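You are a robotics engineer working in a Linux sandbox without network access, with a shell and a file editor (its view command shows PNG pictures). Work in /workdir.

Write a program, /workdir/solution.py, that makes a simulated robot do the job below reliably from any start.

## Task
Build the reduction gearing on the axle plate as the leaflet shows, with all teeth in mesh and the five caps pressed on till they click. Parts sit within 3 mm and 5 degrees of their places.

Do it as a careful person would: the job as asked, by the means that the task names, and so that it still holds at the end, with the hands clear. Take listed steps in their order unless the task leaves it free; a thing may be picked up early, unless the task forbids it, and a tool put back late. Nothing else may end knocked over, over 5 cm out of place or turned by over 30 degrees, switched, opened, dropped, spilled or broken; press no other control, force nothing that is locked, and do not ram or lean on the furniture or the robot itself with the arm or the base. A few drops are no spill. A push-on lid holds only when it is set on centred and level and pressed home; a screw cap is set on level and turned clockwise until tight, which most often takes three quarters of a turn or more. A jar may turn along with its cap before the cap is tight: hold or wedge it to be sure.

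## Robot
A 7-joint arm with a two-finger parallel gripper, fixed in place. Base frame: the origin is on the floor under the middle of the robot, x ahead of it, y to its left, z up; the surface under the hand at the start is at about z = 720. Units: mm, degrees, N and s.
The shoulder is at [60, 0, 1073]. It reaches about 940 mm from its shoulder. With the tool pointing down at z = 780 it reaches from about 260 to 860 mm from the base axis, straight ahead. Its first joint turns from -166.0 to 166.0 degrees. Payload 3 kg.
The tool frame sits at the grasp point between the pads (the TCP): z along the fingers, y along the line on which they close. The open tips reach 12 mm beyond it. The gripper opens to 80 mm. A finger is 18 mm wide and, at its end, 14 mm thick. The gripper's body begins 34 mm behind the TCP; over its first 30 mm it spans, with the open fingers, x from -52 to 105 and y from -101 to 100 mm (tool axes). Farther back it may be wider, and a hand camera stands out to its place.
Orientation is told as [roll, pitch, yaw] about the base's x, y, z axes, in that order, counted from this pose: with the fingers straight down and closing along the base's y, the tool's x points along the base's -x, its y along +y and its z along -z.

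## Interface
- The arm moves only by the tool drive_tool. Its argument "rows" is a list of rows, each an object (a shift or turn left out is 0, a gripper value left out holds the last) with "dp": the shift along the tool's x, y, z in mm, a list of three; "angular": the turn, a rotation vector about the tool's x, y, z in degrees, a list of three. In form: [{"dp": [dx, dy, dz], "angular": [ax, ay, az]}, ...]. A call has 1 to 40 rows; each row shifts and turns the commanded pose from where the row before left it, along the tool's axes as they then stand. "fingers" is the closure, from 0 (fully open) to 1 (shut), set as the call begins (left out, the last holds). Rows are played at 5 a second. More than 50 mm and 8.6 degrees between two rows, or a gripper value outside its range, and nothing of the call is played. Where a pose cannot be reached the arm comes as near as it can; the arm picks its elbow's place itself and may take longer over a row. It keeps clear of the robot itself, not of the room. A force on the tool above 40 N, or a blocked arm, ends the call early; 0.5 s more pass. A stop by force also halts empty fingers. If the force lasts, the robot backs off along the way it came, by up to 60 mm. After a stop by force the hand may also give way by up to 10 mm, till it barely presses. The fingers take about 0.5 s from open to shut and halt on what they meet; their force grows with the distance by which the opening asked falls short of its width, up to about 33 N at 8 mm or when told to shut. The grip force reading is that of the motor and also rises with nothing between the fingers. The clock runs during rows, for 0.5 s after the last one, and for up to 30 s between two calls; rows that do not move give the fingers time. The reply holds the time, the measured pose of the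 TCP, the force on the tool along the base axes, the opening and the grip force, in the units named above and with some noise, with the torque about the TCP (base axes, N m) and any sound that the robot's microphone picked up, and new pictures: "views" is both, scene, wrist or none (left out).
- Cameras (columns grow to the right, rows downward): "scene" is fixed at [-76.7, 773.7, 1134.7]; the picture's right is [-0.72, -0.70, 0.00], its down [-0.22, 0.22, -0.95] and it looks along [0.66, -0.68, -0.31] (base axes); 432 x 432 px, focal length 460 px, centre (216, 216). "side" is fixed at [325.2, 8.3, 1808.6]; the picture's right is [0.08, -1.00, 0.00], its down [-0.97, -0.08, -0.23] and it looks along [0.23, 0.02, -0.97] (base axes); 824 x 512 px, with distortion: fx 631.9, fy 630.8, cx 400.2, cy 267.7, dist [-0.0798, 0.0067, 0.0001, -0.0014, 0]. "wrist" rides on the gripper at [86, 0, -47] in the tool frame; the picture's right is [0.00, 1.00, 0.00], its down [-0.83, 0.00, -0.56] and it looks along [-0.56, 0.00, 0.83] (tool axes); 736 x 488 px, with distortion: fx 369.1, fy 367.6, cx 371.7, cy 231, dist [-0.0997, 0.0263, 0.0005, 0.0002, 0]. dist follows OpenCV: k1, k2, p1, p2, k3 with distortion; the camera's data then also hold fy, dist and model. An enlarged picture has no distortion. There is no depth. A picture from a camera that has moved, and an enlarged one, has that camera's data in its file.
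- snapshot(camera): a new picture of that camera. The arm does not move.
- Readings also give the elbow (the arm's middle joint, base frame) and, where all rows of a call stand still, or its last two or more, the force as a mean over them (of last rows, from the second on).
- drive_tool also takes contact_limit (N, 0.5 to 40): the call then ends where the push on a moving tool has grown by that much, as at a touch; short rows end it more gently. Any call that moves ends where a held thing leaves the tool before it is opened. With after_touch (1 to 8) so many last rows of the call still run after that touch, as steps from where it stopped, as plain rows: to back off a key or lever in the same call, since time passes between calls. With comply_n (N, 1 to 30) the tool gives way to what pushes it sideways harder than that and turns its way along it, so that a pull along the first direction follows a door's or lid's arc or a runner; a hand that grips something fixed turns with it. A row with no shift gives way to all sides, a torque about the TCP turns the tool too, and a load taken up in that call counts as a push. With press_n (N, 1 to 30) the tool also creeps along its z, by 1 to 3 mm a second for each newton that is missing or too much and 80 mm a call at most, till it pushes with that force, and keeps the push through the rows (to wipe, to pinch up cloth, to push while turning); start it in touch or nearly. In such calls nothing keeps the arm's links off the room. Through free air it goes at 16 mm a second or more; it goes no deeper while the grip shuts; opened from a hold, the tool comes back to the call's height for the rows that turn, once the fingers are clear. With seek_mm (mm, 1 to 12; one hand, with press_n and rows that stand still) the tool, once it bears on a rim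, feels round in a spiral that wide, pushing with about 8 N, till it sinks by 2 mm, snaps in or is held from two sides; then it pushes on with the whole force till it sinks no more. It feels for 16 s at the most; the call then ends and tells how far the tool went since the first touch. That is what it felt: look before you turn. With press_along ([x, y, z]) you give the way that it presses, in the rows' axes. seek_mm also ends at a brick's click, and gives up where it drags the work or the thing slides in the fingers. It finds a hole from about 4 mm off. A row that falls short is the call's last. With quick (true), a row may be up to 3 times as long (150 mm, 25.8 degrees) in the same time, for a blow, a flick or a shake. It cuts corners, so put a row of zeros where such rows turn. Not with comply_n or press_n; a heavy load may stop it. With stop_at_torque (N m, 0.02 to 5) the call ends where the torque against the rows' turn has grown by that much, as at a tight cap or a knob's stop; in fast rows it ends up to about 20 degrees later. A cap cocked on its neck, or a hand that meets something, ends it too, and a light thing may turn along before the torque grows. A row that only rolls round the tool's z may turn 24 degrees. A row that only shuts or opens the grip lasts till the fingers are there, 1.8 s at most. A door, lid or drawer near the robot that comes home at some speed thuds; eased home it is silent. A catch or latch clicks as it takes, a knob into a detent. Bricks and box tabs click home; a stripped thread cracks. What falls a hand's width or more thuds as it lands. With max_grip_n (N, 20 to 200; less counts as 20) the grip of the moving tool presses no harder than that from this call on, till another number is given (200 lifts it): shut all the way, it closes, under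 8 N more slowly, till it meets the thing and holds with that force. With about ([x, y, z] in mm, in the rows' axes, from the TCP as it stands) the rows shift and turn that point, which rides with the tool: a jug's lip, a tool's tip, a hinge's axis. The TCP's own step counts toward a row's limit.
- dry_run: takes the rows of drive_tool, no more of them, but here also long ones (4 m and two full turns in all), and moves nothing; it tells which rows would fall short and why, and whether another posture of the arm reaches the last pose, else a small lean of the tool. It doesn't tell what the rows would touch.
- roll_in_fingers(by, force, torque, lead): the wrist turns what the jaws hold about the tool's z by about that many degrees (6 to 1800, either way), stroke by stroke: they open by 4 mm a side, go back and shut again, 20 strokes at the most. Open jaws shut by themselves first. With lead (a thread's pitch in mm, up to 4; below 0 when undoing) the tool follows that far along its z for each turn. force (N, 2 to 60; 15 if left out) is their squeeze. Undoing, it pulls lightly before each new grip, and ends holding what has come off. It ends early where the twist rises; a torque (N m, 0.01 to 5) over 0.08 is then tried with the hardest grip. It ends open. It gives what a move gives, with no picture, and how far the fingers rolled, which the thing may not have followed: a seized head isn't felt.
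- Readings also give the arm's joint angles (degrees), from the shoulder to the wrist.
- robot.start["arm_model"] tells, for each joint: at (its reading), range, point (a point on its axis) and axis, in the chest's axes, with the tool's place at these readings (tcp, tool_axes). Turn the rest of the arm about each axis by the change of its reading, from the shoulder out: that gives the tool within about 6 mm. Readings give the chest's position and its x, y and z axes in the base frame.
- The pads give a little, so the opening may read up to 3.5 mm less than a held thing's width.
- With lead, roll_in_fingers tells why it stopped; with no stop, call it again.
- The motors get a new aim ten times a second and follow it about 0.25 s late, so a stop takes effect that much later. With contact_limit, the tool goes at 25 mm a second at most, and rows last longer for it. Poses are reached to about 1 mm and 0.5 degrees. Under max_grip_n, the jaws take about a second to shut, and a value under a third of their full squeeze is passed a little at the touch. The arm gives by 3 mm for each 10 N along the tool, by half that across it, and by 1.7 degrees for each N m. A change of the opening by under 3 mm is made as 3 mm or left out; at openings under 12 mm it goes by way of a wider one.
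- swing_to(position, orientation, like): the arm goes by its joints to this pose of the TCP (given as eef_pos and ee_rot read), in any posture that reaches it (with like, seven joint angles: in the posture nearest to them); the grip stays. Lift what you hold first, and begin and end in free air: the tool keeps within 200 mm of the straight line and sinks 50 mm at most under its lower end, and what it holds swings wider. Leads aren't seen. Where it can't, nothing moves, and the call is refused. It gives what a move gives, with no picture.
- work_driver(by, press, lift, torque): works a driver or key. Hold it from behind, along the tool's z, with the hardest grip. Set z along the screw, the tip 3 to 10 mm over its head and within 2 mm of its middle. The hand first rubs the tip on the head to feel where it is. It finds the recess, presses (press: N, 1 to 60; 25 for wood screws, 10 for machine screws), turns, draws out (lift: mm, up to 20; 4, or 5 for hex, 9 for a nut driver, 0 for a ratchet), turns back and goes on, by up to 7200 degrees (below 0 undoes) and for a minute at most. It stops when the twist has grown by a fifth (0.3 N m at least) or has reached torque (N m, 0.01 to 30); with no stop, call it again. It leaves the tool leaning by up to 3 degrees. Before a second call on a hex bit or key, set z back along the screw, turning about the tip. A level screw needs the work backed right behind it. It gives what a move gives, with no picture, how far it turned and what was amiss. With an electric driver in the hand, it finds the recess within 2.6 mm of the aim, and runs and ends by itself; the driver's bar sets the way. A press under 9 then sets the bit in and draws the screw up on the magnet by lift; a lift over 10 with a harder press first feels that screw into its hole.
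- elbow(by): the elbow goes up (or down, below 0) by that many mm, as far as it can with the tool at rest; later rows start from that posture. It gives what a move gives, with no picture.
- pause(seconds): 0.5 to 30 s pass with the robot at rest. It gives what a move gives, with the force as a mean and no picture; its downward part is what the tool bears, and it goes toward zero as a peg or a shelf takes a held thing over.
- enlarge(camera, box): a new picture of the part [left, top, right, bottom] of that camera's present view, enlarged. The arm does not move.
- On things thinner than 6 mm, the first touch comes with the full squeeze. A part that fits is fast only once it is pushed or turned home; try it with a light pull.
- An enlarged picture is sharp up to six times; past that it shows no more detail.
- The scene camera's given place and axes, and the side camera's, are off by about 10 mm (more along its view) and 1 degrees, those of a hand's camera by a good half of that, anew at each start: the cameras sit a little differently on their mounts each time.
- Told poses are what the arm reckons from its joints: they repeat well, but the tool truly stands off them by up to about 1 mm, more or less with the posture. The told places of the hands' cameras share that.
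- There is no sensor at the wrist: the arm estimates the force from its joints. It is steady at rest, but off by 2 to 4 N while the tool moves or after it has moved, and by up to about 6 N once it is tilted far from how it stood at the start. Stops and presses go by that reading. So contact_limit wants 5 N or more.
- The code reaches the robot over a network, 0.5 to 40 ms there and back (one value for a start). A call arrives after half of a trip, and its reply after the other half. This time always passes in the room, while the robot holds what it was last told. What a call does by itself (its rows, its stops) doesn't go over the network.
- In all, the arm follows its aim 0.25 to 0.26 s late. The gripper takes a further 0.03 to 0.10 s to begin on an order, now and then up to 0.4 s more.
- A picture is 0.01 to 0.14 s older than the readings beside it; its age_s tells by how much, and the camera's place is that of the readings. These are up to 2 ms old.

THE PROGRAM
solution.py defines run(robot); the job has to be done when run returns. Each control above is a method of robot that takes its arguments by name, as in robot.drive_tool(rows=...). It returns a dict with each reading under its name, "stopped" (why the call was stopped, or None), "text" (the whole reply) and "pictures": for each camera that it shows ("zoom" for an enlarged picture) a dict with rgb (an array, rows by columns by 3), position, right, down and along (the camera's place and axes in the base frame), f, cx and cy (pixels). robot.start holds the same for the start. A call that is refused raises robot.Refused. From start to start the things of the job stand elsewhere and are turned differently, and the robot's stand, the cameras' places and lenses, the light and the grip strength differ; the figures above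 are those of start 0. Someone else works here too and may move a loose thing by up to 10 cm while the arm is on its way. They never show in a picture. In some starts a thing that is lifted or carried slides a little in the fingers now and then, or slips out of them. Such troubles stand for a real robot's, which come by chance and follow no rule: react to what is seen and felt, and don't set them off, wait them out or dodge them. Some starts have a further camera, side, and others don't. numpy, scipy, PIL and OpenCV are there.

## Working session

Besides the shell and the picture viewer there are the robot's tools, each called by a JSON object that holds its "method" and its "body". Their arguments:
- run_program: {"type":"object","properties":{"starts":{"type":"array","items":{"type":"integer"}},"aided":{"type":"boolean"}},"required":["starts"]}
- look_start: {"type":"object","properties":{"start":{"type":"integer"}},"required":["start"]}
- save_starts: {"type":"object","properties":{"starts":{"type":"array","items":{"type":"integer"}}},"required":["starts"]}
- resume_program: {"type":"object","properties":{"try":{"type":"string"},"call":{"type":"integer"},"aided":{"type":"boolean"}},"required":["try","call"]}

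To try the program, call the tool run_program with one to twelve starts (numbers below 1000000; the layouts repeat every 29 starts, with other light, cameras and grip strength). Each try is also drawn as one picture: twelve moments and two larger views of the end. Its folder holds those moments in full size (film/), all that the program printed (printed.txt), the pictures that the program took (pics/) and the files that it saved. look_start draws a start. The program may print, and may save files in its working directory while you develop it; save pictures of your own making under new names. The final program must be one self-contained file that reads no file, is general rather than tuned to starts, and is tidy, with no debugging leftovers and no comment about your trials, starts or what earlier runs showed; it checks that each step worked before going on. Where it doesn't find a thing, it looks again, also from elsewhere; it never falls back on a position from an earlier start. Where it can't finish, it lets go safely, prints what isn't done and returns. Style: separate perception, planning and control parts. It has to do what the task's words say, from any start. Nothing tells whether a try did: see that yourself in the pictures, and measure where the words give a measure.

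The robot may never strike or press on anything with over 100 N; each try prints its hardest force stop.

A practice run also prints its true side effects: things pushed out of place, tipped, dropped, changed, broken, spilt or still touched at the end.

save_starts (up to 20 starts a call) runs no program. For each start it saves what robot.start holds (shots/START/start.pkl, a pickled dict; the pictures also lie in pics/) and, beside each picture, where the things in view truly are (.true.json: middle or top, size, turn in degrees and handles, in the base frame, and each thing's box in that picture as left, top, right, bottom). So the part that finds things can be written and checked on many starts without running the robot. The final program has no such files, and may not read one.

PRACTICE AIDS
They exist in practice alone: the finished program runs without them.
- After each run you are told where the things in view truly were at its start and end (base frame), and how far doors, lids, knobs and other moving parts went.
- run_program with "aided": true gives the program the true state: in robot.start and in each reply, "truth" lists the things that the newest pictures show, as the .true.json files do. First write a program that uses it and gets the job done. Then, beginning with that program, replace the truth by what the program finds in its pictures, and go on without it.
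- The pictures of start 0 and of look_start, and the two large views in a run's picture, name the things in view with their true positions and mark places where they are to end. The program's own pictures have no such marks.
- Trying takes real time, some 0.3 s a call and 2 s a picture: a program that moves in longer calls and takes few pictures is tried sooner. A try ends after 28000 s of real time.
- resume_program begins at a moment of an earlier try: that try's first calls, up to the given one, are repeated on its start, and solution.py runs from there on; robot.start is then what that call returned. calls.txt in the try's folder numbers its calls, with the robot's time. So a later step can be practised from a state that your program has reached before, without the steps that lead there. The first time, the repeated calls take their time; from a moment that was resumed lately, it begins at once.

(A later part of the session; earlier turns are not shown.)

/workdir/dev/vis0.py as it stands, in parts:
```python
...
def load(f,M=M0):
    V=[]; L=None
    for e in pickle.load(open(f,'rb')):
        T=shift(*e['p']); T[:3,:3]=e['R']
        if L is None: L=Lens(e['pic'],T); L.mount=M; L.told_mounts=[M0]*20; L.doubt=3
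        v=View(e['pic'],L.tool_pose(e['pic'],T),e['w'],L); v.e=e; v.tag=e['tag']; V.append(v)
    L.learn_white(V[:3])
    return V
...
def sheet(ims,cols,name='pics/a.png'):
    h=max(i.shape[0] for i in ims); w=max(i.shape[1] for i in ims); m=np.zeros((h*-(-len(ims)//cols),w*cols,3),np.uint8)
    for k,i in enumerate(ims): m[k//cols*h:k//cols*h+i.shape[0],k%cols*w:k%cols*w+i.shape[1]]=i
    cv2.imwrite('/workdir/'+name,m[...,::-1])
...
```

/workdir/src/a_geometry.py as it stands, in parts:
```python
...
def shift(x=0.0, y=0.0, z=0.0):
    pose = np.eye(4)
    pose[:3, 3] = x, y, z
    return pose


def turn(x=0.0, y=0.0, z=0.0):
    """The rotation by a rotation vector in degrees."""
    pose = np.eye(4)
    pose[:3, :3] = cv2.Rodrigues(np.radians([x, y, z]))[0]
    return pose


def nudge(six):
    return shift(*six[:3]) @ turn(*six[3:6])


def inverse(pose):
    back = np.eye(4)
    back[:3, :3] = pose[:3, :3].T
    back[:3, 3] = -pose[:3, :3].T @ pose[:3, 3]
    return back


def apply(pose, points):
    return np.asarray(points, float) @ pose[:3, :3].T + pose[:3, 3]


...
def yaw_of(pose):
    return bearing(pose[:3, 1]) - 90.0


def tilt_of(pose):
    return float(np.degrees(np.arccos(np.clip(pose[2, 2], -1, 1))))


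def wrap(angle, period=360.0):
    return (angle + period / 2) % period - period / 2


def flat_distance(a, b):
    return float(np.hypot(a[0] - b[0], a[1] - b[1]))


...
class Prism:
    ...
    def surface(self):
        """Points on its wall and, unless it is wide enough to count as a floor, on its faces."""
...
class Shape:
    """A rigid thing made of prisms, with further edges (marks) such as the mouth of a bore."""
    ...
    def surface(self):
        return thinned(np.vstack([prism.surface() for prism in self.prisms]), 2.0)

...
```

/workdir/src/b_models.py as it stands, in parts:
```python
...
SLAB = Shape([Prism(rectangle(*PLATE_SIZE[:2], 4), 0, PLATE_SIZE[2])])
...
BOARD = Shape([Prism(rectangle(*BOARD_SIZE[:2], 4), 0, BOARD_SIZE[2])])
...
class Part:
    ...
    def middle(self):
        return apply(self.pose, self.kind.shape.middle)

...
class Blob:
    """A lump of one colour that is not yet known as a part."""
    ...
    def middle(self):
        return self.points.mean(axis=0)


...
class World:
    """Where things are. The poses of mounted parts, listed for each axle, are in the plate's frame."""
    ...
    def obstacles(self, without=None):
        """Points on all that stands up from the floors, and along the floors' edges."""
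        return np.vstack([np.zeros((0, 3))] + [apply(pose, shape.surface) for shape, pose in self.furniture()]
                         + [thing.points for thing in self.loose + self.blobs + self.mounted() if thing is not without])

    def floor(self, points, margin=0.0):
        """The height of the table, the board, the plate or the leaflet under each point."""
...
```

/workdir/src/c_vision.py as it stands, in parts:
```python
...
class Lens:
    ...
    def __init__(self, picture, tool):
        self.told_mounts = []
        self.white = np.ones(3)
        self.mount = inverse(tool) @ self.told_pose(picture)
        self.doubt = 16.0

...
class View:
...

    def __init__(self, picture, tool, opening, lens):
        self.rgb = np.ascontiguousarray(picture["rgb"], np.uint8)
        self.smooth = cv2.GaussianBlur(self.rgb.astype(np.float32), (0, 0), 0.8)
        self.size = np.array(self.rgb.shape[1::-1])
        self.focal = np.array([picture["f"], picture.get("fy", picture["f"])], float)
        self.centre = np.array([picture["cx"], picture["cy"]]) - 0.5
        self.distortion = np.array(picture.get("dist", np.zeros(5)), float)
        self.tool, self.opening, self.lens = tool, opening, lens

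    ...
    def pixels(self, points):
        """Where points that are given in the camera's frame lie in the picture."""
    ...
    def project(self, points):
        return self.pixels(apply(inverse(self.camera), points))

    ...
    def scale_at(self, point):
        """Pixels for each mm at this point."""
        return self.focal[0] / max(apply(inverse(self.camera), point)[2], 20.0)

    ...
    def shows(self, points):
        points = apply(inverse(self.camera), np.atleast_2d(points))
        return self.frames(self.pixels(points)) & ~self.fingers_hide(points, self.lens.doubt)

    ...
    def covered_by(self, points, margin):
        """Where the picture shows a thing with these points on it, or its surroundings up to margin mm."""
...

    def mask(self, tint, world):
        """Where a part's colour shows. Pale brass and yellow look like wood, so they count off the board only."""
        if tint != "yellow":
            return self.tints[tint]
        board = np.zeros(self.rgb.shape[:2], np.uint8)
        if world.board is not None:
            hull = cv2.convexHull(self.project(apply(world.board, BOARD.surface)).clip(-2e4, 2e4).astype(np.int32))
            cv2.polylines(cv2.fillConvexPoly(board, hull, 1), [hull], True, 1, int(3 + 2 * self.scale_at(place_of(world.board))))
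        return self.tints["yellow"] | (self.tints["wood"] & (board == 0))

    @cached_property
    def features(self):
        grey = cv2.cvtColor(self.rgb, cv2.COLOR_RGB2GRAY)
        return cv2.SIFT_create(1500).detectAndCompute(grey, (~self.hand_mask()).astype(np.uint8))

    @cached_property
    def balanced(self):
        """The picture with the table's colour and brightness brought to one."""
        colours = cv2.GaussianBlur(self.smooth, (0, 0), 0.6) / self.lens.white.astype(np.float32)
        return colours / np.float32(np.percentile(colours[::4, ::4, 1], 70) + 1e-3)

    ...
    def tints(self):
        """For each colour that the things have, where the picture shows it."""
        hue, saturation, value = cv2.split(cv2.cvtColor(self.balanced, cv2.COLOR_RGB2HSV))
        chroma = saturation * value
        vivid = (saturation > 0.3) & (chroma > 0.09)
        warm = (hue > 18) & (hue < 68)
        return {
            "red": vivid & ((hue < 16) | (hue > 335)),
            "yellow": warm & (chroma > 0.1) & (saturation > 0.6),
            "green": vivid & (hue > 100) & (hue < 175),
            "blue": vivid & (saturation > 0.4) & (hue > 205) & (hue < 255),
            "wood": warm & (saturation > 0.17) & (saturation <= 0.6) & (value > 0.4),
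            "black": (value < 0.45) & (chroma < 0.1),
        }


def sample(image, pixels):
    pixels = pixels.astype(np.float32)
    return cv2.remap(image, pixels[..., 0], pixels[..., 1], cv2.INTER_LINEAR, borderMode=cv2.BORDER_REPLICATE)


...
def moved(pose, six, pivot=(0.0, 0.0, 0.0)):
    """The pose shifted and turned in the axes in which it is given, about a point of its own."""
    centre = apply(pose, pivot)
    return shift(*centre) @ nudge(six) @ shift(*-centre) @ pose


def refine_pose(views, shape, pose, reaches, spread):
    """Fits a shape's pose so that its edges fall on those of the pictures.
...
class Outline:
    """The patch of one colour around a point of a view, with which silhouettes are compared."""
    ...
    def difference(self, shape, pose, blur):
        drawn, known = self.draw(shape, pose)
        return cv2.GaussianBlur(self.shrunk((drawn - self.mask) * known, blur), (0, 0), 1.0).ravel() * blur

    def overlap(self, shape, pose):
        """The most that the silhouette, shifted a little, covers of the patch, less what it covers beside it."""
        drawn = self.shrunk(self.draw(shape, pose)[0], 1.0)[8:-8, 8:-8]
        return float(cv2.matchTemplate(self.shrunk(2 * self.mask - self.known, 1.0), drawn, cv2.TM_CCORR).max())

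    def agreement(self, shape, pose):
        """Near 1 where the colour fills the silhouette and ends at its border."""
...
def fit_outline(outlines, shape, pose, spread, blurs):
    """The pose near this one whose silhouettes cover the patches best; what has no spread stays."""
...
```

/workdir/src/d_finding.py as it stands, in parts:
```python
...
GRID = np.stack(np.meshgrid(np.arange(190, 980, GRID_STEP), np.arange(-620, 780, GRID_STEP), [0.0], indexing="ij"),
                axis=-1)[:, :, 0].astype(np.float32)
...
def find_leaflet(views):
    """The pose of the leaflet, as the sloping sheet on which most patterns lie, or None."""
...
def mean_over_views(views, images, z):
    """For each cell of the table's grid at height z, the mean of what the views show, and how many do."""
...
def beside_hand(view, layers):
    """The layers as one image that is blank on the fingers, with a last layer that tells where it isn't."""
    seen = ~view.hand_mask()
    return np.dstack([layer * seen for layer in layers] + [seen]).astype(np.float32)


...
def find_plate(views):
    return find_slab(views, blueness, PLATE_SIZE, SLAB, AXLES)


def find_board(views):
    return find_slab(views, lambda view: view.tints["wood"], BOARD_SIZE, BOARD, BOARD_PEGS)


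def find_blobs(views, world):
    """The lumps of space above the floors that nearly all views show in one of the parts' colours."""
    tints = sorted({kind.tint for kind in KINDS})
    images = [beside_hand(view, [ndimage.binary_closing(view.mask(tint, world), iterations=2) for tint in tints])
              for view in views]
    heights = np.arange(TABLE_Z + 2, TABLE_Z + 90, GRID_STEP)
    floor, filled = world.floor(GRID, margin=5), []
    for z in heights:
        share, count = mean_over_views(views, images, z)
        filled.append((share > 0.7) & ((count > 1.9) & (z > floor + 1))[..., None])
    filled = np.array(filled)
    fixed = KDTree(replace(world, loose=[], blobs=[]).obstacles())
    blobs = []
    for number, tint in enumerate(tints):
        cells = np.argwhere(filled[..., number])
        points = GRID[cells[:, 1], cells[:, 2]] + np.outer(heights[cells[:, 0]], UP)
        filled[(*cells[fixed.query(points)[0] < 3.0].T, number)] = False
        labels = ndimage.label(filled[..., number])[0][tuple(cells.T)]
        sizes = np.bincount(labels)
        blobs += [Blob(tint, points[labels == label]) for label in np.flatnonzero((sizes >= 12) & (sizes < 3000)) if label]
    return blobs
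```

```bash
cd /workdir && cat >> src/d_finding.py <<'EOF'


UPRIGHT_SPREAD, FREE_SPREAD = (30, 30, 30, 0, 0, 30), (30,) * 6
FAIR_FIT, SURE_FIT = 1.0, 1.6


def outlines_of(views, thing, tint, radius, world):
    """The patches of a colour around a thing; where other things show, they tell nothing."""
    others = world.obstacles(without=thing)
    others = others[np.linalg.norm(others - thing.middle, axis=1) < 110]
    return [Outline(view, view.mask(tint, world), view.covered_by(others, 1.8), thing.middle, radius) for view in views]


def attitudes(kind):
    """The ways in which a part may be turned, coarsely, each with its spread."""
    spins = range(0, 360, 30) if kind is CRANK else [0]
    for tilt in range(0, 91 if kind.reversible else 181, 30):
        count = max(1, round((12 if kind.teeth else 24) * np.sin(np.radians(tilt))))
        for heading, spin in product(np.arange(count) * 360 / count, spins):
            if not (kind.reversible and tilt == 90 and heading >= 180):
                yield turn(z=heading) @ turn(y=tilt) @ turn(z=spin)


def match_teeth(views, outlines, kind, pose, spread):
    """A gear's pose, spun till the teeth of first its wheel and then its pinion are those of the pictures."""
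    def mismatch(trial):
        return sum(np.square(outline.difference(kind.shape, trial, 0.7)).sum() for outline in outlines)

    pitch = 360 / kind.teeth
    pose = min((pose @ turn(z=spin) for spin in np.arange(6) * pitch / 6), key=mismatch)
    pose = fit_outline(outlines, kind.shape, pose, spread, (1, 0.7, 0.7))
    pose = refine_pose(views, Shape(kind.shape.prisms[:1]), pose, (1.0, 0.6), np.divide(spread, 6))[0]
    spun = (pose @ turn(z=spin) for spin in np.arange(0, kind.period - 1, pitch))
    return max(spun, key=lambda trial: refine_pose(views, kind.shape, trial, (0.6,), np.divide(spread, 60))[1])


def fit_part(views, outlines, kind, pose, spread):
    """The part that is fitted from a rough pose, and how well the pictures bear it out (2 at best)."""
    pose = fit_outline(outlines, kind.shape, pose, spread, (4, 3, 2, 2, 1.5))
    if kind in GEARS:
        pose = match_teeth(views, outlines, kind, pose, spread)
    else:
        pose = fit_outline(outlines, kind.shape, pose, spread, (1, 1, 0.7))
    pose, support = refine_pose(views, kind.shape, pose, (1.5, 1.0, 0.7, 0.5), np.divide(spread, 6))
    return Part(kind, pose), support + np.mean([outline.agreement(kind.shape, pose) for outline in outlines])


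def identify(views, thing, kinds, world):
    """Which of these kinds of one colour lies where the thing is, and how: the part and its score."""
    outlines = outlines_of(views, thing, kinds[0].tint, max(kind.shape.radius for kind in kinds) + 16, world)
    guesses = [(kind, shift(*thing.middle) @ attitude @ shift(*-kind.shape.surface.mean(axis=0)))
               for kind in kinds for attitude in attitudes(kind)]
    best, most = None, -np.inf
    for upright, count in ((True, 2), (False, 6)):
        ranked = sorted((guess for guess in guesses if (tilt_of(guess[1]) < 1) == upright),
                        key=lambda guess: -sum(outline.overlap(guess[0].shape, guess[1]) for outline in outlines))
        for kind, pose in ranked[:count]:
            part, score = fit_part(views, outlines, kind, pose, UPRIGHT_SPREAD if upright else FREE_SPREAD)
            score -= 0.0 if upright else 0.08
            if score > most:
                best, most = part, score
        if most > SURE_FIT:
            break
    return best, most


def calibrate(views, blob, world):
    """Finds the camera's true place on the tool from views of one upright gear; tells whether that worked."""
    kind = next(gear for gear in GEARS if gear.tint == blob.tint)
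    sightings = []
    for view in views:
        outlines = [Outline(view, view.mask(kind.tint, world), False, blob.middle, 60)]
        pose = fit_outline(outlines, kind.shape, shift(*blob.middle[:2], TABLE_Z), (99, 99, 0, 0, 0, 0), (8,) * 7)
        part, score = fit_part([view], outlines, kind, pose, UPRIGHT_SPREAD)
        if score > 1.3:
            sightings.append((view, part.pose))
    if len(sightings) < 5:
        return False
    lens, gear, points = views[0].lens, sightings[0][1], kind.shape.fixed_edges[::20, :3]
    found = []
    for view, pose in sightings:
        offset = yaw_of(gear) - yaw_of(pose)
        found.append(view.project(apply(pose @ turn(z=offset - wrap(offset, 360 / kind.teeth)), points)))

    def misses(numbers):
        mount, posed = lens.mount @ nudge(numbers[:6]), moved(gear, numbers[6:])
        return np.concatenate([(view.pixels(apply(inverse(view.tool @ mount) @ posed, points)) - pixels).ravel()
                               / view.scale_at(blob.middle) for (view, _), pixels in zip(sightings, found)])

    result = least_squares(misses, np.zeros(12))
    print("calibration", len(sightings), result.x.round(2), np.abs(result.fun).mean(), moved(gear, result.x[6:])[:3, 3])  # DEBUG
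    if np.abs(result.fun).mean() > 0.3 or not -1.5 < moved(gear, result.x[6:])[2, 3] - TABLE_Z < BOARD_SIZE[2] + 1.5:
        return False
    lens.mount, lens.doubt = lens.mount @ nudge(result.x[:6]), 2.0
    return True
EOF
cat > dev/t7.py <<'EOF'
from vis0 import *
import sys
for st in map(int,sys.argv[1:]):
    A=load(f'runs/016_start{st}/log.pkl'); V=[v for v in A if v.tag=='survey']; T=A[0].e['all']; A[0].lens.doubt=12
    C=[v for v in A if v.tag=='cal']; g=C[0].e['thing']; t0=time.time()
    print(calibrate(C,Blob(g['name'].split()[0],np.array([g['centre']])+(12,-10,8)),World()),g['name'],g['centre'],time.time()-t0); pickle.dump(A[0].lens.mount,open(f'dev/cal{st}.pkl','wb'))
    w=World(); w.leaflet=find_leaflet(V[3:]); w.plate=find_plate(V); w.board=find_board(V); B=find_blobs(V,w); w.blobs=B; pickle.dump(w,open(f'dev/w{st}.pkl','wb'))
    print(st,[(p[:2,3].round(),round(yaw_of(p),1)) for p in (w.leaflet,w.plate,w.board)],[(t['centre'][:2],t['yaw']) for t in T if t['name'] in('leaflet','axle plate','peg board')])
    o=[]
    for b in B:
        t=min(T,key=lambda t:flat_distance(t['centre'],b.middle)); d=flat_distance(t['centre'],b.middle)
        o.append(f"{b.tint[:3]}{len(b.points)}:"+(f"{t['name'][:6]} {d:.0f},{b.middle[2]-t['centre'][2]:.0f}" if d<20 else f"FALSE{b.middle.round().astype(int)}"))
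    print('  ',' '.join(o))
EOF
export OMP_NUM_THREADS=1 OPENBLAS_NUM_THREADS=1; python dev/t7.py 3 6 7 > /tmp/o1 & python dev/t7.py 11 13 > /tmp/o2; wait; cat /tmp/o1 /tmp/o2
```

```text
calibration 6 [ -1.2    0.57  14.46  -0.26  -0.35   0.49   0.78  -9.44 -10.95   0.11  -0.01  -0.59] 0.050732884149480136 [492.8  146.15 720.06]
True red gear [493.0, 146.0, 727.0] 0.7965788841247559
3 [(array([787., 202.]), -3.0), (array([487., 277.]), 1.9), (array([622., 453.]), -89.4)] [([486.0, 275.0], 1.0)]
   bla66:axle c 0,2 bla50:axle c 3,-0 bla69:axle c 2,0 bla72:axle c 2,0 bla80:axle c 1,2 bla1133:hand c 3,-6 bla2882:FALSE[806 115 786] bla2257:FALSE[795 286 776] bla89:FALSE[828 334 785] bla255:FALSE[ 975 -164  806] bla17:FALSE[818 318 793] bla83:FALSE[926 -81 805] bla55:FALSE[945 533 803] bla26:FALSE[976 561 803] bla33:FALSE[977 524 807] blu1993:blue g 10,10 blu48:FALSE[805  58 771] blu85:FALSE[820 249 784] gre1439:green  6,9 red636:red ge 2,3 red22:FALSE[474 157 759] red21:FALSE[814 117 779] red23:FALSE[825 314 781] yel373:extra  2,3 yel333:long s 3,3 yel81:short  3,3 yel630:medium 4,14 yel130:short  2,4 yel1690:yellow 14,8 yel220:hand c 18,21 yel143:FALSE[817 292 779]
calibration 6 [ 1.91  0.65  5.48 -0.04 -0.64  0.94 -1.45 -3.53 -3.79  0.1  -0.04 -1.13] 0.1078869799749979 [ 674.72 -249.73  720.45]
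True green gear [674.0, -250.0, 727.0] 0.6119904518127441
6 [(array([818., 197.]), -4.0), (array([605., 147.]), -86.6), (array([611., 448.]), -100.8)] [([602.0, 143.0], -86.0)]
   bla71:axle c 1,1 bla68:axle c 1,1 bla85:axle c 2,2 bla82:axle c 1,-0 bla937:hand c 9,-3 bla70:axle c 1,0 bla527:FALSE[507 157 795] bla14:FALSE[832 122 784] bla24:FALSE[860 262 788] bla39:FALSE[835 312 801] bla16:FALSE[846 251 798] bla134:FALSE[959 -91 806] bla12:FALSE[825  68 806] blu2105:blue g 7,9 blu31:FALSE[835  51 773] blu172:FALSE[848 239 786] gre1570:green  10,9 red989:red ge 6,6 red54:FALSE[854 308 780] red22:FALSE[844 109 780] yel67:short  2,2 yel251:extra  2,2 yel94:short  2,4 yel16:FALSE[ 552 -567  725] yel280:long s 2,5 yel1649:yellow 8,8 yel278:medium 1,5 yel116:hand c 18,22 yel165:FALSE[848 288 778] yel22:FALSE[870 347 798]
calibration 5 [11.32  2.23 -7.75 -0.05 -3.24  5.03  0.4   2.79  7.93  0.27 -0.04 -5.84] 0.14318475256110558 [484.99 -48.83 720.87]
True blue gear [485.0, -48.0, 727.0] 0.7835075855255127
calibration 6 [ 2.5  -0.02 -0.65 -0.16 -0.28  0.37  1.54 -0.01  0.8   0.05  0.02 -0.45] 0.05348433081382754 [470.35  -6.48 719.73]
True blue gear [470.0, -6.0, 727.0] 1.1152575016021729
11 [(array([800., 197.]), -1.0), (array([457., 203.]), 8.7), (array([620., 450.]), -90.7)] [([458.0, 205.0], 7.0)]
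   bla66:axle c 5,1 bla52:axle c 3,-0 bla59:axle c 3,0 bla48:axle c 4,0 bla1071:hand c 11,5 bla77:axle c 7,0 bla26:FALSE[780  89 792] bla413:FALSE[ 973 -182  805] bla71:FALSE[975 517 806] bla23:FALSE[810 318 803] bla26:FALSE[973 494 807] bla17:FALSE[927 -79 807] bla31:FALSE[ 976 -417  808] blu1793:blue g 9,10 blu161:FALSE[818  52 770] blu122:FALSE[829 246 783] gre1380:green  16,7 gre16:FALSE[830  74 781] red1009:red ge 11,6 red63:FALSE[826 113 777] red30:FALSE[832 312 779] yel24:FALSE[ 508 -456  727] yel128:short  6,4 yel582:FALSE[ 528 -538  742] yel54:FALSE[ 519 -483  744] yel441:FALSE[ 525 -438  762] yel139:FALSE[ 527 -483  752] yel86:FALSE[ 552 -457  729] yel199:FALSE[ 531 -468  754] yel326:FALSE[ 535 -517  758] yel362:extra  2,6 yel1415:FALSE[ 552 -487  763] yel1710:yellow 7,10 yel20:FALSE[ 592 -505  729] yel301:long s 2,2 yel26:FALSE[ 641 -612  730] yel155:FALSE[ 652 -564  736] yel323:FALSE[ 647 -591  751] yel30:FALSE[ 682 -612  728] yel89:FALSE[720 453 732] yel278:FALSE[ 730 -457  737] yel28:FALSE[ 737 -455  724] yel233:medium 5,3 yel20:FALSE[ 805 -519  728] yel33:short  2,1 yel84:FALSE[ 785 -479  761] yel139:FALSE[ 613 -524  762] yel30:FALSE[ 553 -452  753] yel46:FALSE[ 569 -479  762] yel90:FALSE[ 619 -530  773] yel12:FALSE[ 654 -578  761] yel19:FALSE[817  91 763] yel14:FALSE[ 765 -459  767] yel28:FALSE[823  96 772] yel60:FALSE[ 529 -427  790] yel96:FALSE[827 292 778] yel44:FALSE[ 581 -489  801] yel41:FALSE[ 593 -502  802] yel14:FALSE[ 541 -448  802]
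calibration 6 [ -0.74  -1.82 -10.34  -0.2    1.02  -1.41   6.34   3.62   8.15  -0.19   0.16   1.64] 0.09291795901754932 [ 617.58 -420.69  719.25]
True yellow gear [618.0, -420.0, 727.0] 0.7836151123046875
13 [(array([887.,   2.]), 3.0), (array([577., -53.]), 6.1), (array([718., 252.]), -88.3)] [([573.0, -54.0], 8.0)]
   bla27:axle c 8,-1 bla70:axle c 8,1 bla61:axle c 9,1 bla1082:hand c 14,-4 bla50:axle c 6,-1 bla49:axle c 9,-1 blu1767:blue g 12,8 blu116:FALSE[ 919 -133  774] blu20:FALSE[922  65 788] gre1959:green  13,13 red1601:red ge 14,12 red13:FALSE[925 -75 782] yel31:short  2,2 yel343:extra  4,5 yel281:long s 5,2 yel201:medium 5,3 yel149:short  9,4 yel124:hand c 14,20 yel48:FALSE[918 -93 772] yel12:FALSE[908  82 782] yel59:FALSE[696 763 794] yel59:FALSE[913 100 785] yel14:FALSE[892 103 796]Traceback (most recent call last):
  File "/workdir/dev/t7.py", line 8, in <module>
    print(st,[(p[:2,3].round(),round(yaw_of(p),1)) for p in (w.leaflet,w.plate,w.board)],[(t['centre'][:2],t['yaw']) for t in T if t['name'] in('leaflet','axle plate','peg board')])
               ~^^^^^^
TypeError: 'NoneType' object is not subscriptable
```

```bash
cd /workdir && python - <<'EOF'
p='/workdir/src/d_finding.py'; s=open(p).read()
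s=s.replace('''    result = least_squares(misses, np.zeros(12))
''','''    result = least_squares(lambda numbers: np.r_[misses(numbers), numbers[3:6] * 1.5], np.zeros(12))
''')
s=s.replace('''def find_blobs(views, world):
    """The lumps of space above the floors that nearly all views show in one of the parts' colours."""''','''def plainness(view):
    light = view.balanced[..., 1]
    return cv2.blur(np.abs(light - cv2.blur(light, (13, 13))), (7, 7)) < 0.022


def find_table(views):
    """The cells of the grid that lie on the table: those within the largest plain area."""
    plain = mean_over_views(views, [beside_hand(view, [plainness(view)]) for view in views], TABLE_Z)[0][..., 0] > 0.6
    labels = ndimage.label(ndimage.binary_opening(plain, iterations=3))[0]
    if not labels.any():
        return np.ones(labels.shape, bool)
    cells = np.argwhere(labels == np.argmax(np.bincount(labels[labels > 0])))
    return cv2.fillConvexPoly(np.zeros(labels.shape, np.uint8), cv2.convexHull(cells[:, ::-1].astype(np.int32)), 1) > 0


def find_blobs(views, world):
    """The lumps of space on the table that nearly all views show in one of the parts' colours."""''')
s=s.replace("floor, filled = world.floor(GRID, margin=5), []","floor, filled = np.where(find_table(views), world.floor(GRID, margin=5), np.inf), []")
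s=s.replace('''(sizes < 3000)) if label]
    return blobs
''','''(sizes < 6000)) if label]
    return [blob for blob in blobs if blob.points[:, 2].min() < TABLE_Z + 20
            or world.floor(blob.middle, margin=20) == TABLE_Z + PLATE_SIZE[2]]
''')
open(p,'w').write(s)
EOF
cat >> dev/t7.py <<'EOF'
    P=[v for v in A if v.tag=='part']; ims=[]
    tb=find_table(V); cv2.imwrite(f'pics/tb{st}.png',(mean_over_views(V,[beside_hand(v,cv2.split(v.smooth)) for v in V],720)[0]*np.where(tb,1,.5)[...,None])[::-1,::-1,::-1])
    for t in T:
        U=[v for v in P if v.e['thing'] is t]
        if not U: continue
        k=next(k for k in KINDS if k.name==t['name']); b=min((b for b in B if b.tint==k.tint),key=lambda b:flat_distance(b.middle,t['centre'])); t0=time.time()
        part,sc=identify(U,b,[q for q in KINDS if q.tint==k.tint and bool(q.teeth)==bool(k.teeth)],w)
        if sc<1.6 or part.kind is not k or t['tilt'] or np.linalg.norm(part.middle-t['centre'])>2.5: print('    ',t['name'],part.kind is k,len(U),'%.2f'%sc,(part.middle-t['centre']).round(1),'tilt %.0f/%d'%(tilt_of(part.pose),t['tilt']),'spin %.1f'%wrap(yaw_of(part.pose)-t['yaw'],k.period or 1e-3),'%.1fs'%(time.time()-t0))
        elif k.teeth: print('     spin %.1f %.1fs'%(wrap(yaw_of(part.pose)-t['yaw'],k.period),time.time()-t0),end='')
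    print()
EOF
sed -i "s/print('  ',' '.join(o))/print('  ',len(o),' '.join(k for k in o if 'FALSE' in k))/; s/for p in (w.leaflet,w.plate,w.board)\]/for p in (w.leaflet,w.plate,w.board) if p is not None]/" dev/t7.py
export OMP_NUM_THREADS=1 OPENBLAS_NUM_THREADS=1; python dev/t7.py 3 6 7 > /tmp/o1 2>&1 & python dev/t7.py 11 13 > /tmp/o2 2>&1; wait; cat /tmp/o1 /tmp/o2 | grep -v ^True
```

```text
[ WARN:0@8.242] global loadsave.cpp:1063 imwrite_ Unsupported depth image for selected encoder is fallbacked to CV_8U.
calibration 6 [ -1.57   0.73  14.45  -0.21  -0.23   0.1    0.78  -9.44 -10.97   0.05  -0.02  -0.18] 0.057004941451922246 [492.79 146.15 720.03]
3 [(array([792., 200.]), -1.0), (array([485., 276.]), 0.9), (array([621., 453.]), -89.6)] [([486.0, 275.0], 1.0)]
   16 bla190:FALSE[ 891 -525  740]
     hand crank True 2 1.45 [ 0.1  0.7 -1.4] tilt 0/0 spin -0.5 3.0s
     spin -0.5 0.2s     spin -0.7 0.3s     spin -0.9 0.2s     spin -0.1 0.3s
calibration 6 [ 1.24  0.65  5.44 -0.05 -0.44  0.27 -1.46 -3.52 -3.75 -0.   -0.   -0.41] 0.10969215810526807 [ 674.71 -249.71  720.49]
6 [(array([819., 192.]), 0.0), (array([604., 146.]), -85.8), (array([610., 446.]), -100.1)] [([602.0, 143.0], -86.0)]
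   15 
     short spacer True 2 1.75 [-0.9  1.   0.7] tilt 90/90 spin -0.0 0.7s
     hand crank True 2 1.40 [ 0.3  1.4 -0.6] tilt 0/0 spin 0.6 3.0s
     spin 0.2 0.2s     spin 0.0 0.2s     spin -0.0 0.2s     spin -0.1 0.2s
calibration 5 [ 1.71  1.89 -8.15 -0.03 -0.49  0.24  0.5   2.75  8.02  0.04 -0.   -0.38] 0.17379660894300905 [485.09 -48.86 720.96]
7 [(array([825., 159.]), -1.0), (array([647., 116.]), -89.9), (array([683., 413.]), -98.8)] [([649.0, 114.0], -89.0)]
   14 bla304:FALSE[ 891 -539  767]
     hand crank True 2 1.38 [ 0.8 -0.6 -0.1] tilt 0/0 spin -1.6 3.0s
     spin -1.2 0.2s     spin -1.8 0.2s     spin -1.9 0.2s     spin -1.9 0.3s     axle cap True 2 0.00 [-82.5 -45.8  -2.3] tilt 0/0 spin 0.0 0.4s
     axle cap True 2 0.00 [157.5 -60.8  -2.3] tilt 0/0 spin 0.0 0.4s

[ WARN:0@8.233] global loadsave.cpp:1063 imwrite_ Unsupported depth image for selected encoder is fallbacked to CV_8U.
calibration 6 [ 2.21  0.06 -0.67 -0.13 -0.19  0.11  1.55 -0.01  0.79  0.    0.02 -0.17] 0.05514386523137949 [470.36  -6.48 719.72]
11 [(array([801., 198.]), -1.5), (array([458., 203.]), 8.3), (array([619., 450.]), -90.6)] [([458.0, 205.0], 7.0)]
   26 bla21:FALSE[ 865 -509  752] bla640:FALSE[ 883 -527  765] yel435:FALSE[ 526 -437  761] yel101:FALSE[ 552 -456  730] yel184:FALSE[ 531 -465  758] yel110:FALSE[720 453 732] yel291:FALSE[ 731 -457  738] yel40:FALSE[ 738 -455  725] yel13:FALSE[ 803 -514  732] yel13:FALSE[ 575 -490  738] yel82:FALSE[ 783 -475  765]
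     hand crank True 2 0.55 [ 0.  -0.1 -0.7] tilt 121/110 spin 159.3 3.0s
     spin -0.8 0.2s     spin -1.1 0.3s     spin -1.1 0.3s     spin -0.9 0.3s
calibration 6 [  0.47  -1.68 -10.38  -0.17   0.7   -0.33   6.3    3.63   8.15  -0.04   0.05   0.51] 0.10566534183116169 [ 617.54 -420.68  719.25]
13 [(array([904.,   3.]), 0.0), (array([574., -52.]), 7.9), (array([720., 252.]), -89.9)] [([573.0, -54.0], 8.0)]
   14 
     short spacer True 2 1.04 [-3.3 -4.3  3.6] tilt 0/0 spin 0.0 0.7s
     hand crank True 2 1.40 [ 0.4 -0.2 -1.7] tilt 0/0 spin -0.1 2.9s
     spin 0.3 0.2s     yellow gear True 2 0.00 [ 99.6 509.2  11.8] tilt 0/0 spin -65.0 1.1s
     spin 0.1 0.2s     spin 0.1 0.3s     axle cap True 2 1.31 [-0.3 -0.4 -1.9] tilt 0/0 spin -0.0 0.5s
```

```bash
cd /workdir && cat > dev/t8.py <<'EOF'
from vis0 import *
def L(st): return load(f'runs/016_start{st}/log.pkl',pickle.load(open(f'dev/cal{st}.pkl','rb')))
def tinted(v):
    o=np.full(v.rgb.shape,200,np.uint8)
    for k,c in dict(wood=(230,200,160),yellow=(255,160,0),black=(0,0,0),red=(255,0,0),green=(0,160,0),blue=(0,0,255)).items(): o[v.tints[k]]=c
    return o
if __name__=='__main__':
    ims=[cv2.imread(f'pics/tb{s}.png')[...,::-1] for s in (7,11,13)]; r=lambda i:cv2.resize(i[60:430,150:600],(233,192),interpolation=cv2.INTER_AREA)
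    for st,name,sel in ((11,'hand crank',(0,1)),(13,'short spacer',(0,1)),(7,'axle cap',(0,)),(7,'hand crank',(0,))):
        U=[v for v in L(st) if v.tag=='part' and v.e['thing']['name']==name]
        for k in sel: ims.append(np.hstack([r(U[k].rgb),r(tinted(U[k]))]))
    sheet(ims,3)
EOF
python dev/t8.py
```

```text
(no output)
```

View /workdir/pics/a.png

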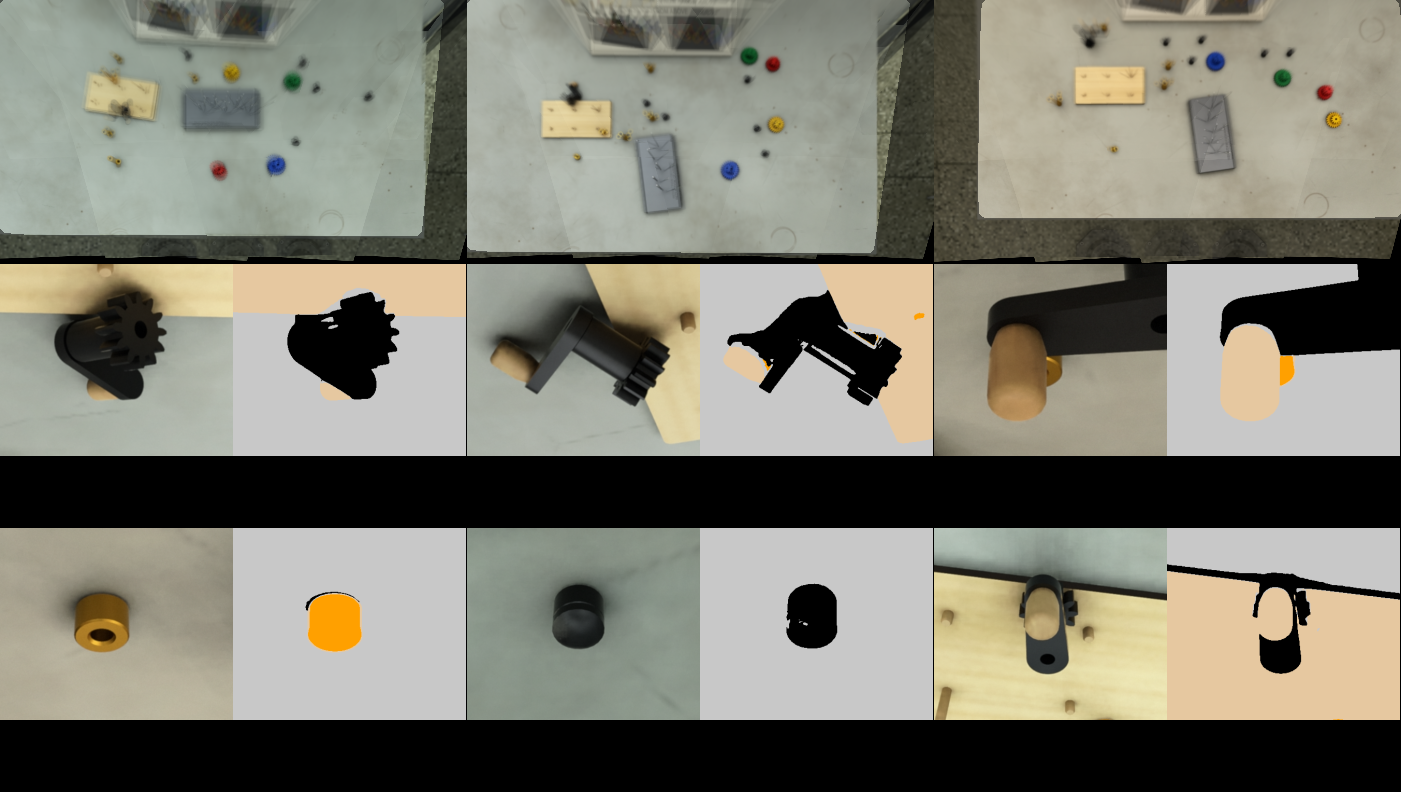

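```bash
cd /workdir && python - <<'EOF'
p='/workdir/src/c_vision.py'; s=open(p).read()
s=s.replace('''            "black": (value < 0.45) & (chroma < 0.1),
        }
''','''            "black": self.up_to_edges(value < 0.27, (value < 0.58) & (chroma < 0.12)),
        }

    def up_to_edges(self, sure, possible):
        """What is possible, less the soft shadows: in an enlarged picture, an edge parts them from what is sure."""
        if not self.enlarged:
            return possible
        markers = np.where(possible, 2 * ndimage.binary_erosion(sure, iterations=2), 1).astype(np.int32)
        return cv2.watershed(self.smooth.astype(np.uint8), markers) == 2
''')
s=s.replace('''    def __init__(self, picture, tool, opening, lens):''','''    def __init__(self, picture, tool, opening, lens, enlarged=False):''')
s=s.replace('''        self.tool, self.opening, self.lens = tool, opening, lens''','''        self.tool, self.opening, self.lens, self.enlarged = tool, opening, lens, enlarged''')
open(p,'w').write(s)
s=open('/workdir/dev/vis0.py').read().replace("e['w'],L); v.e","e['w'],L,'dist' not in e['pic']); v.e")
open('/workdir/dev/vis0.py','w').write(s)
p='/workdir/src/d_finding.py'; s=open(p).read()
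s=s.replace('''    pose, support = refine_pose(views, kind.shape, pose, (1.5, 1.0, 0.7, 0.5), np.divide(spread, 6))
    return Part(kind, pose), support + np.mean([outline.agreement(kind.shape, pose) for outline in outlines])
''','''    return settle(views, outlines, kind, pose, (1.5, 1.0, 0.7, 0.5), np.divide(spread, 6))
''')
s=s.replace('''def fit_part(views, outlines, kind, pose, spread):
    """The part that is fitted from a rough pose, and how well the pictures bear it out (2 at best)."""
''','''def settle(views, outlines, kind, pose, reaches, spread):
    """The part as its edges place it, and how well edges and colour bear it out (2 at best)."""
    pose, support = refine_pose(views, kind.shape, pose, reaches, spread)
    return Part(kind, pose), support + np.mean([outline.agreement(kind.shape, pose) for outline in outlines])


def fit_part(views, outlines, kind, pose, spread):
    """The part and its score, from a rough pose."""
''')
s=s.replace('''        if most > SURE_FIT:
            break
    return best, most
''','''        if most > SURE_FIT:
            return best, most
    for jolt in np.random.default_rng(0).normal(size=(16, 6)) * (1.5, 1.5, 1.5, 7, 7, 7):
        pose = moved(best.pose, jolt, best.kind.shape.middle)
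        part, score = settle(views, outlines, best.kind, pose, (3, 2.5, 2, 1.5, 1.0, 0.7, 0.5), (5, 5, 5, 20, 20, 20))
        if score - 0.08 > most:
            best, most = part, score - 0.08
    return best, most
''')
a=s.index("    cells = np.argwhere(labels == np.argmax("); b=s.index("def find_blobs")
s=s[:a]+'''    largest = labels == np.argmax(np.bincount(labels[labels > 0]))
    widened = ndimage.binary_fill_holes(ndimage.distance_transform_edt(~largest) < 25)
    return ndimage.distance_transform_edt(widened) > 22 if not widened.all() else widened


'''+s[b:]
open(p,'w').write(s)
EOF
export OMP_NUM_THREADS=1 OPENBLAS_NUM_THREADS=1; python dev/t7.py 3 6 7 > /tmp/o1 2>&1 & python dev/t7.py 11 13 > /tmp/o2 2>&1; wait; cat /tmp/o1 /tmp/o2 | grep -v -E "^True|^calib|WARN|^[0-9]" | sed 's/     spin [-0-9.]* [0-9.]*s//g'
```

```text
   15 
     hand crank True 2 1.49 [ 0.1  0.7 -1.4] tilt 1/0 spin -0.6 3.9s

   15 
     short spacer True 2 1.75 [-0.9  1.   0.7] tilt 90/90 spin -0.0 0.8s
     hand crank True 2 1.43 [ 0.3  1.4 -0.6] tilt 0/0 spin 0.6 4.1s

   18 bla25:FALSE[647  33 743] bla18:FALSE[663  70 744] bla189:FALSE[ 843 -481  764]
     hand crank True 2 1.27 [ 0.8 -0.5 -0. ] tilt 1/0 spin -1.5 3.4s
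     axle cap True 2 1.56 [-0.2 -0.6  0.3] tilt 0/0 spin -0.0 1.0s

   23 bla71:FALSE[343 207 759] bla155:FALSE[347 177 750] bla60:FALSE[ 813 -445  756] bla13:FALSE[496 211 758] yel110:FALSE[720 453 732] yel357:FALSE[ 524 -433  767] yel22:FALSE[ 548 -447  738]
     hand crank True 2 1.39 [ 0.1  0.6 -0. ] tilt 110/110 spin 165.2 3.8s

   17 bla210:FALSE[458 -65 741] bla57:FALSE[643  18 739] bla21:FALSE[451 -55 758]
     short spacer True 2 1.12 [-0.1 -0.5 -0.1] tilt 0/0 spin -0.0 1.3s
     hand crank True 2 1.43 [ 0.4 -0.2 -1.7] tilt 0/0 spin -0.1 3.4s
     yellow gear True 2 0.00 [ 99.6 509.2  11.8] tilt 0/0 spin -65.0 1.0s
     axle cap True 2 1.24 [-0.2 -0.5 -0.5] tilt 0/0 spin 0.0 0.8s
```

```bash
cd /workdir && python - <<'EOF'
p='/workdir/src/c_vision.py'; s=open(p).read()
a=s.index('            "black": self.up_to_edges'); b=s.index("def sample(")
s=s[:a]+'''            "black": (value < 0.38) & (chroma < 0.1),
            "dusky": (value < 0.58) & (chroma < 0.12),
        }

    def mask(self, tint, world):
        """Where a part's colour shows. Its paler shades count only beside the slab that has them too."""
        mask = self.tints[tint]
        if tint == "yellow":
            return mask | (self.tints["wood"] & ~self.slab_mask(BOARD, world.board))
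        if tint == "black":
            return self.without_shadows(mask | (self.tints["dusky"] & ~self.slab_mask(SLAB, world.plate)))
        return mask

    def slab_mask(self, slab, pose):
        mask = np.zeros(self.rgb.shape[:2], np.uint8)
        if pose is not None:
            hull = cv2.convexHull(self.project(apply(pose, slab.surface)).clip(-2e4, 2e4).astype(np.int32))
            cv2.polylines(cv2.fillConvexPoly(mask, hull, 1), [hull], True, 1, 12 if self.enlarged else 6)
        return mask > 0

    def without_shadows(self, dark):
        """In an enlarged picture, a sharp edge parts what is black from its soft shadow."""
        if not self.enlarged:
            return dark
        core = ndimage.binary_erosion(self.balanced.max(axis=2) < 0.27, iterations=2)
        return cv2.watershed(self.smooth.astype(np.uint8), np.where(dark, 2 * core, 1).astype(np.int32)) == 2


'''+s[b:]
a=s.index("    def mask(self, tint, world):"); b=s.index("    @cached_property\n    def features")
s=s[:a]+s[b:]
open(p,'w').write(s)
EOF
cat > /tmp/t.py <<'EOF'
import sys; sys.path.insert(0,'/workdir/dev')
from t8 import *
V=L(13)[:9]; w=pickle.load(open('dev/w13.pkl','rb'))
X=np.array([618,-420,727.])
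for v in V:
    u=v.project(X).round().astype(int)
    print(u,v.shows(X), v.mask('yellow',w)[u[1]-3:u[1]+4,u[0]-3:u[0]+4].mean() if v.shows(X)[0] else '',end='; ')
print(find_table(V)[int((618-190)/3),int(200/3)])
sheet([cv2.imread(f'pics/tb{s}.png')[...,::-1] for s in (7,11,13)]+[cv2.resize((v.rgb*np.where(plainness(v),1,.4)[...,None]).astype(np.uint8),(400,264)) for v in V[2:5]],3)
EOF
python /tmp/t.py
```

```text
[-298  362] [False] ; [-28 355] [False] ; [204 364] [False] ; [168 126] [ True] 1.0; [-125  129] [False] ; [-463  121] [False] ; [-466   74] [False] ; [-254   78] [False] ; [-33  84] [False] ; True
```

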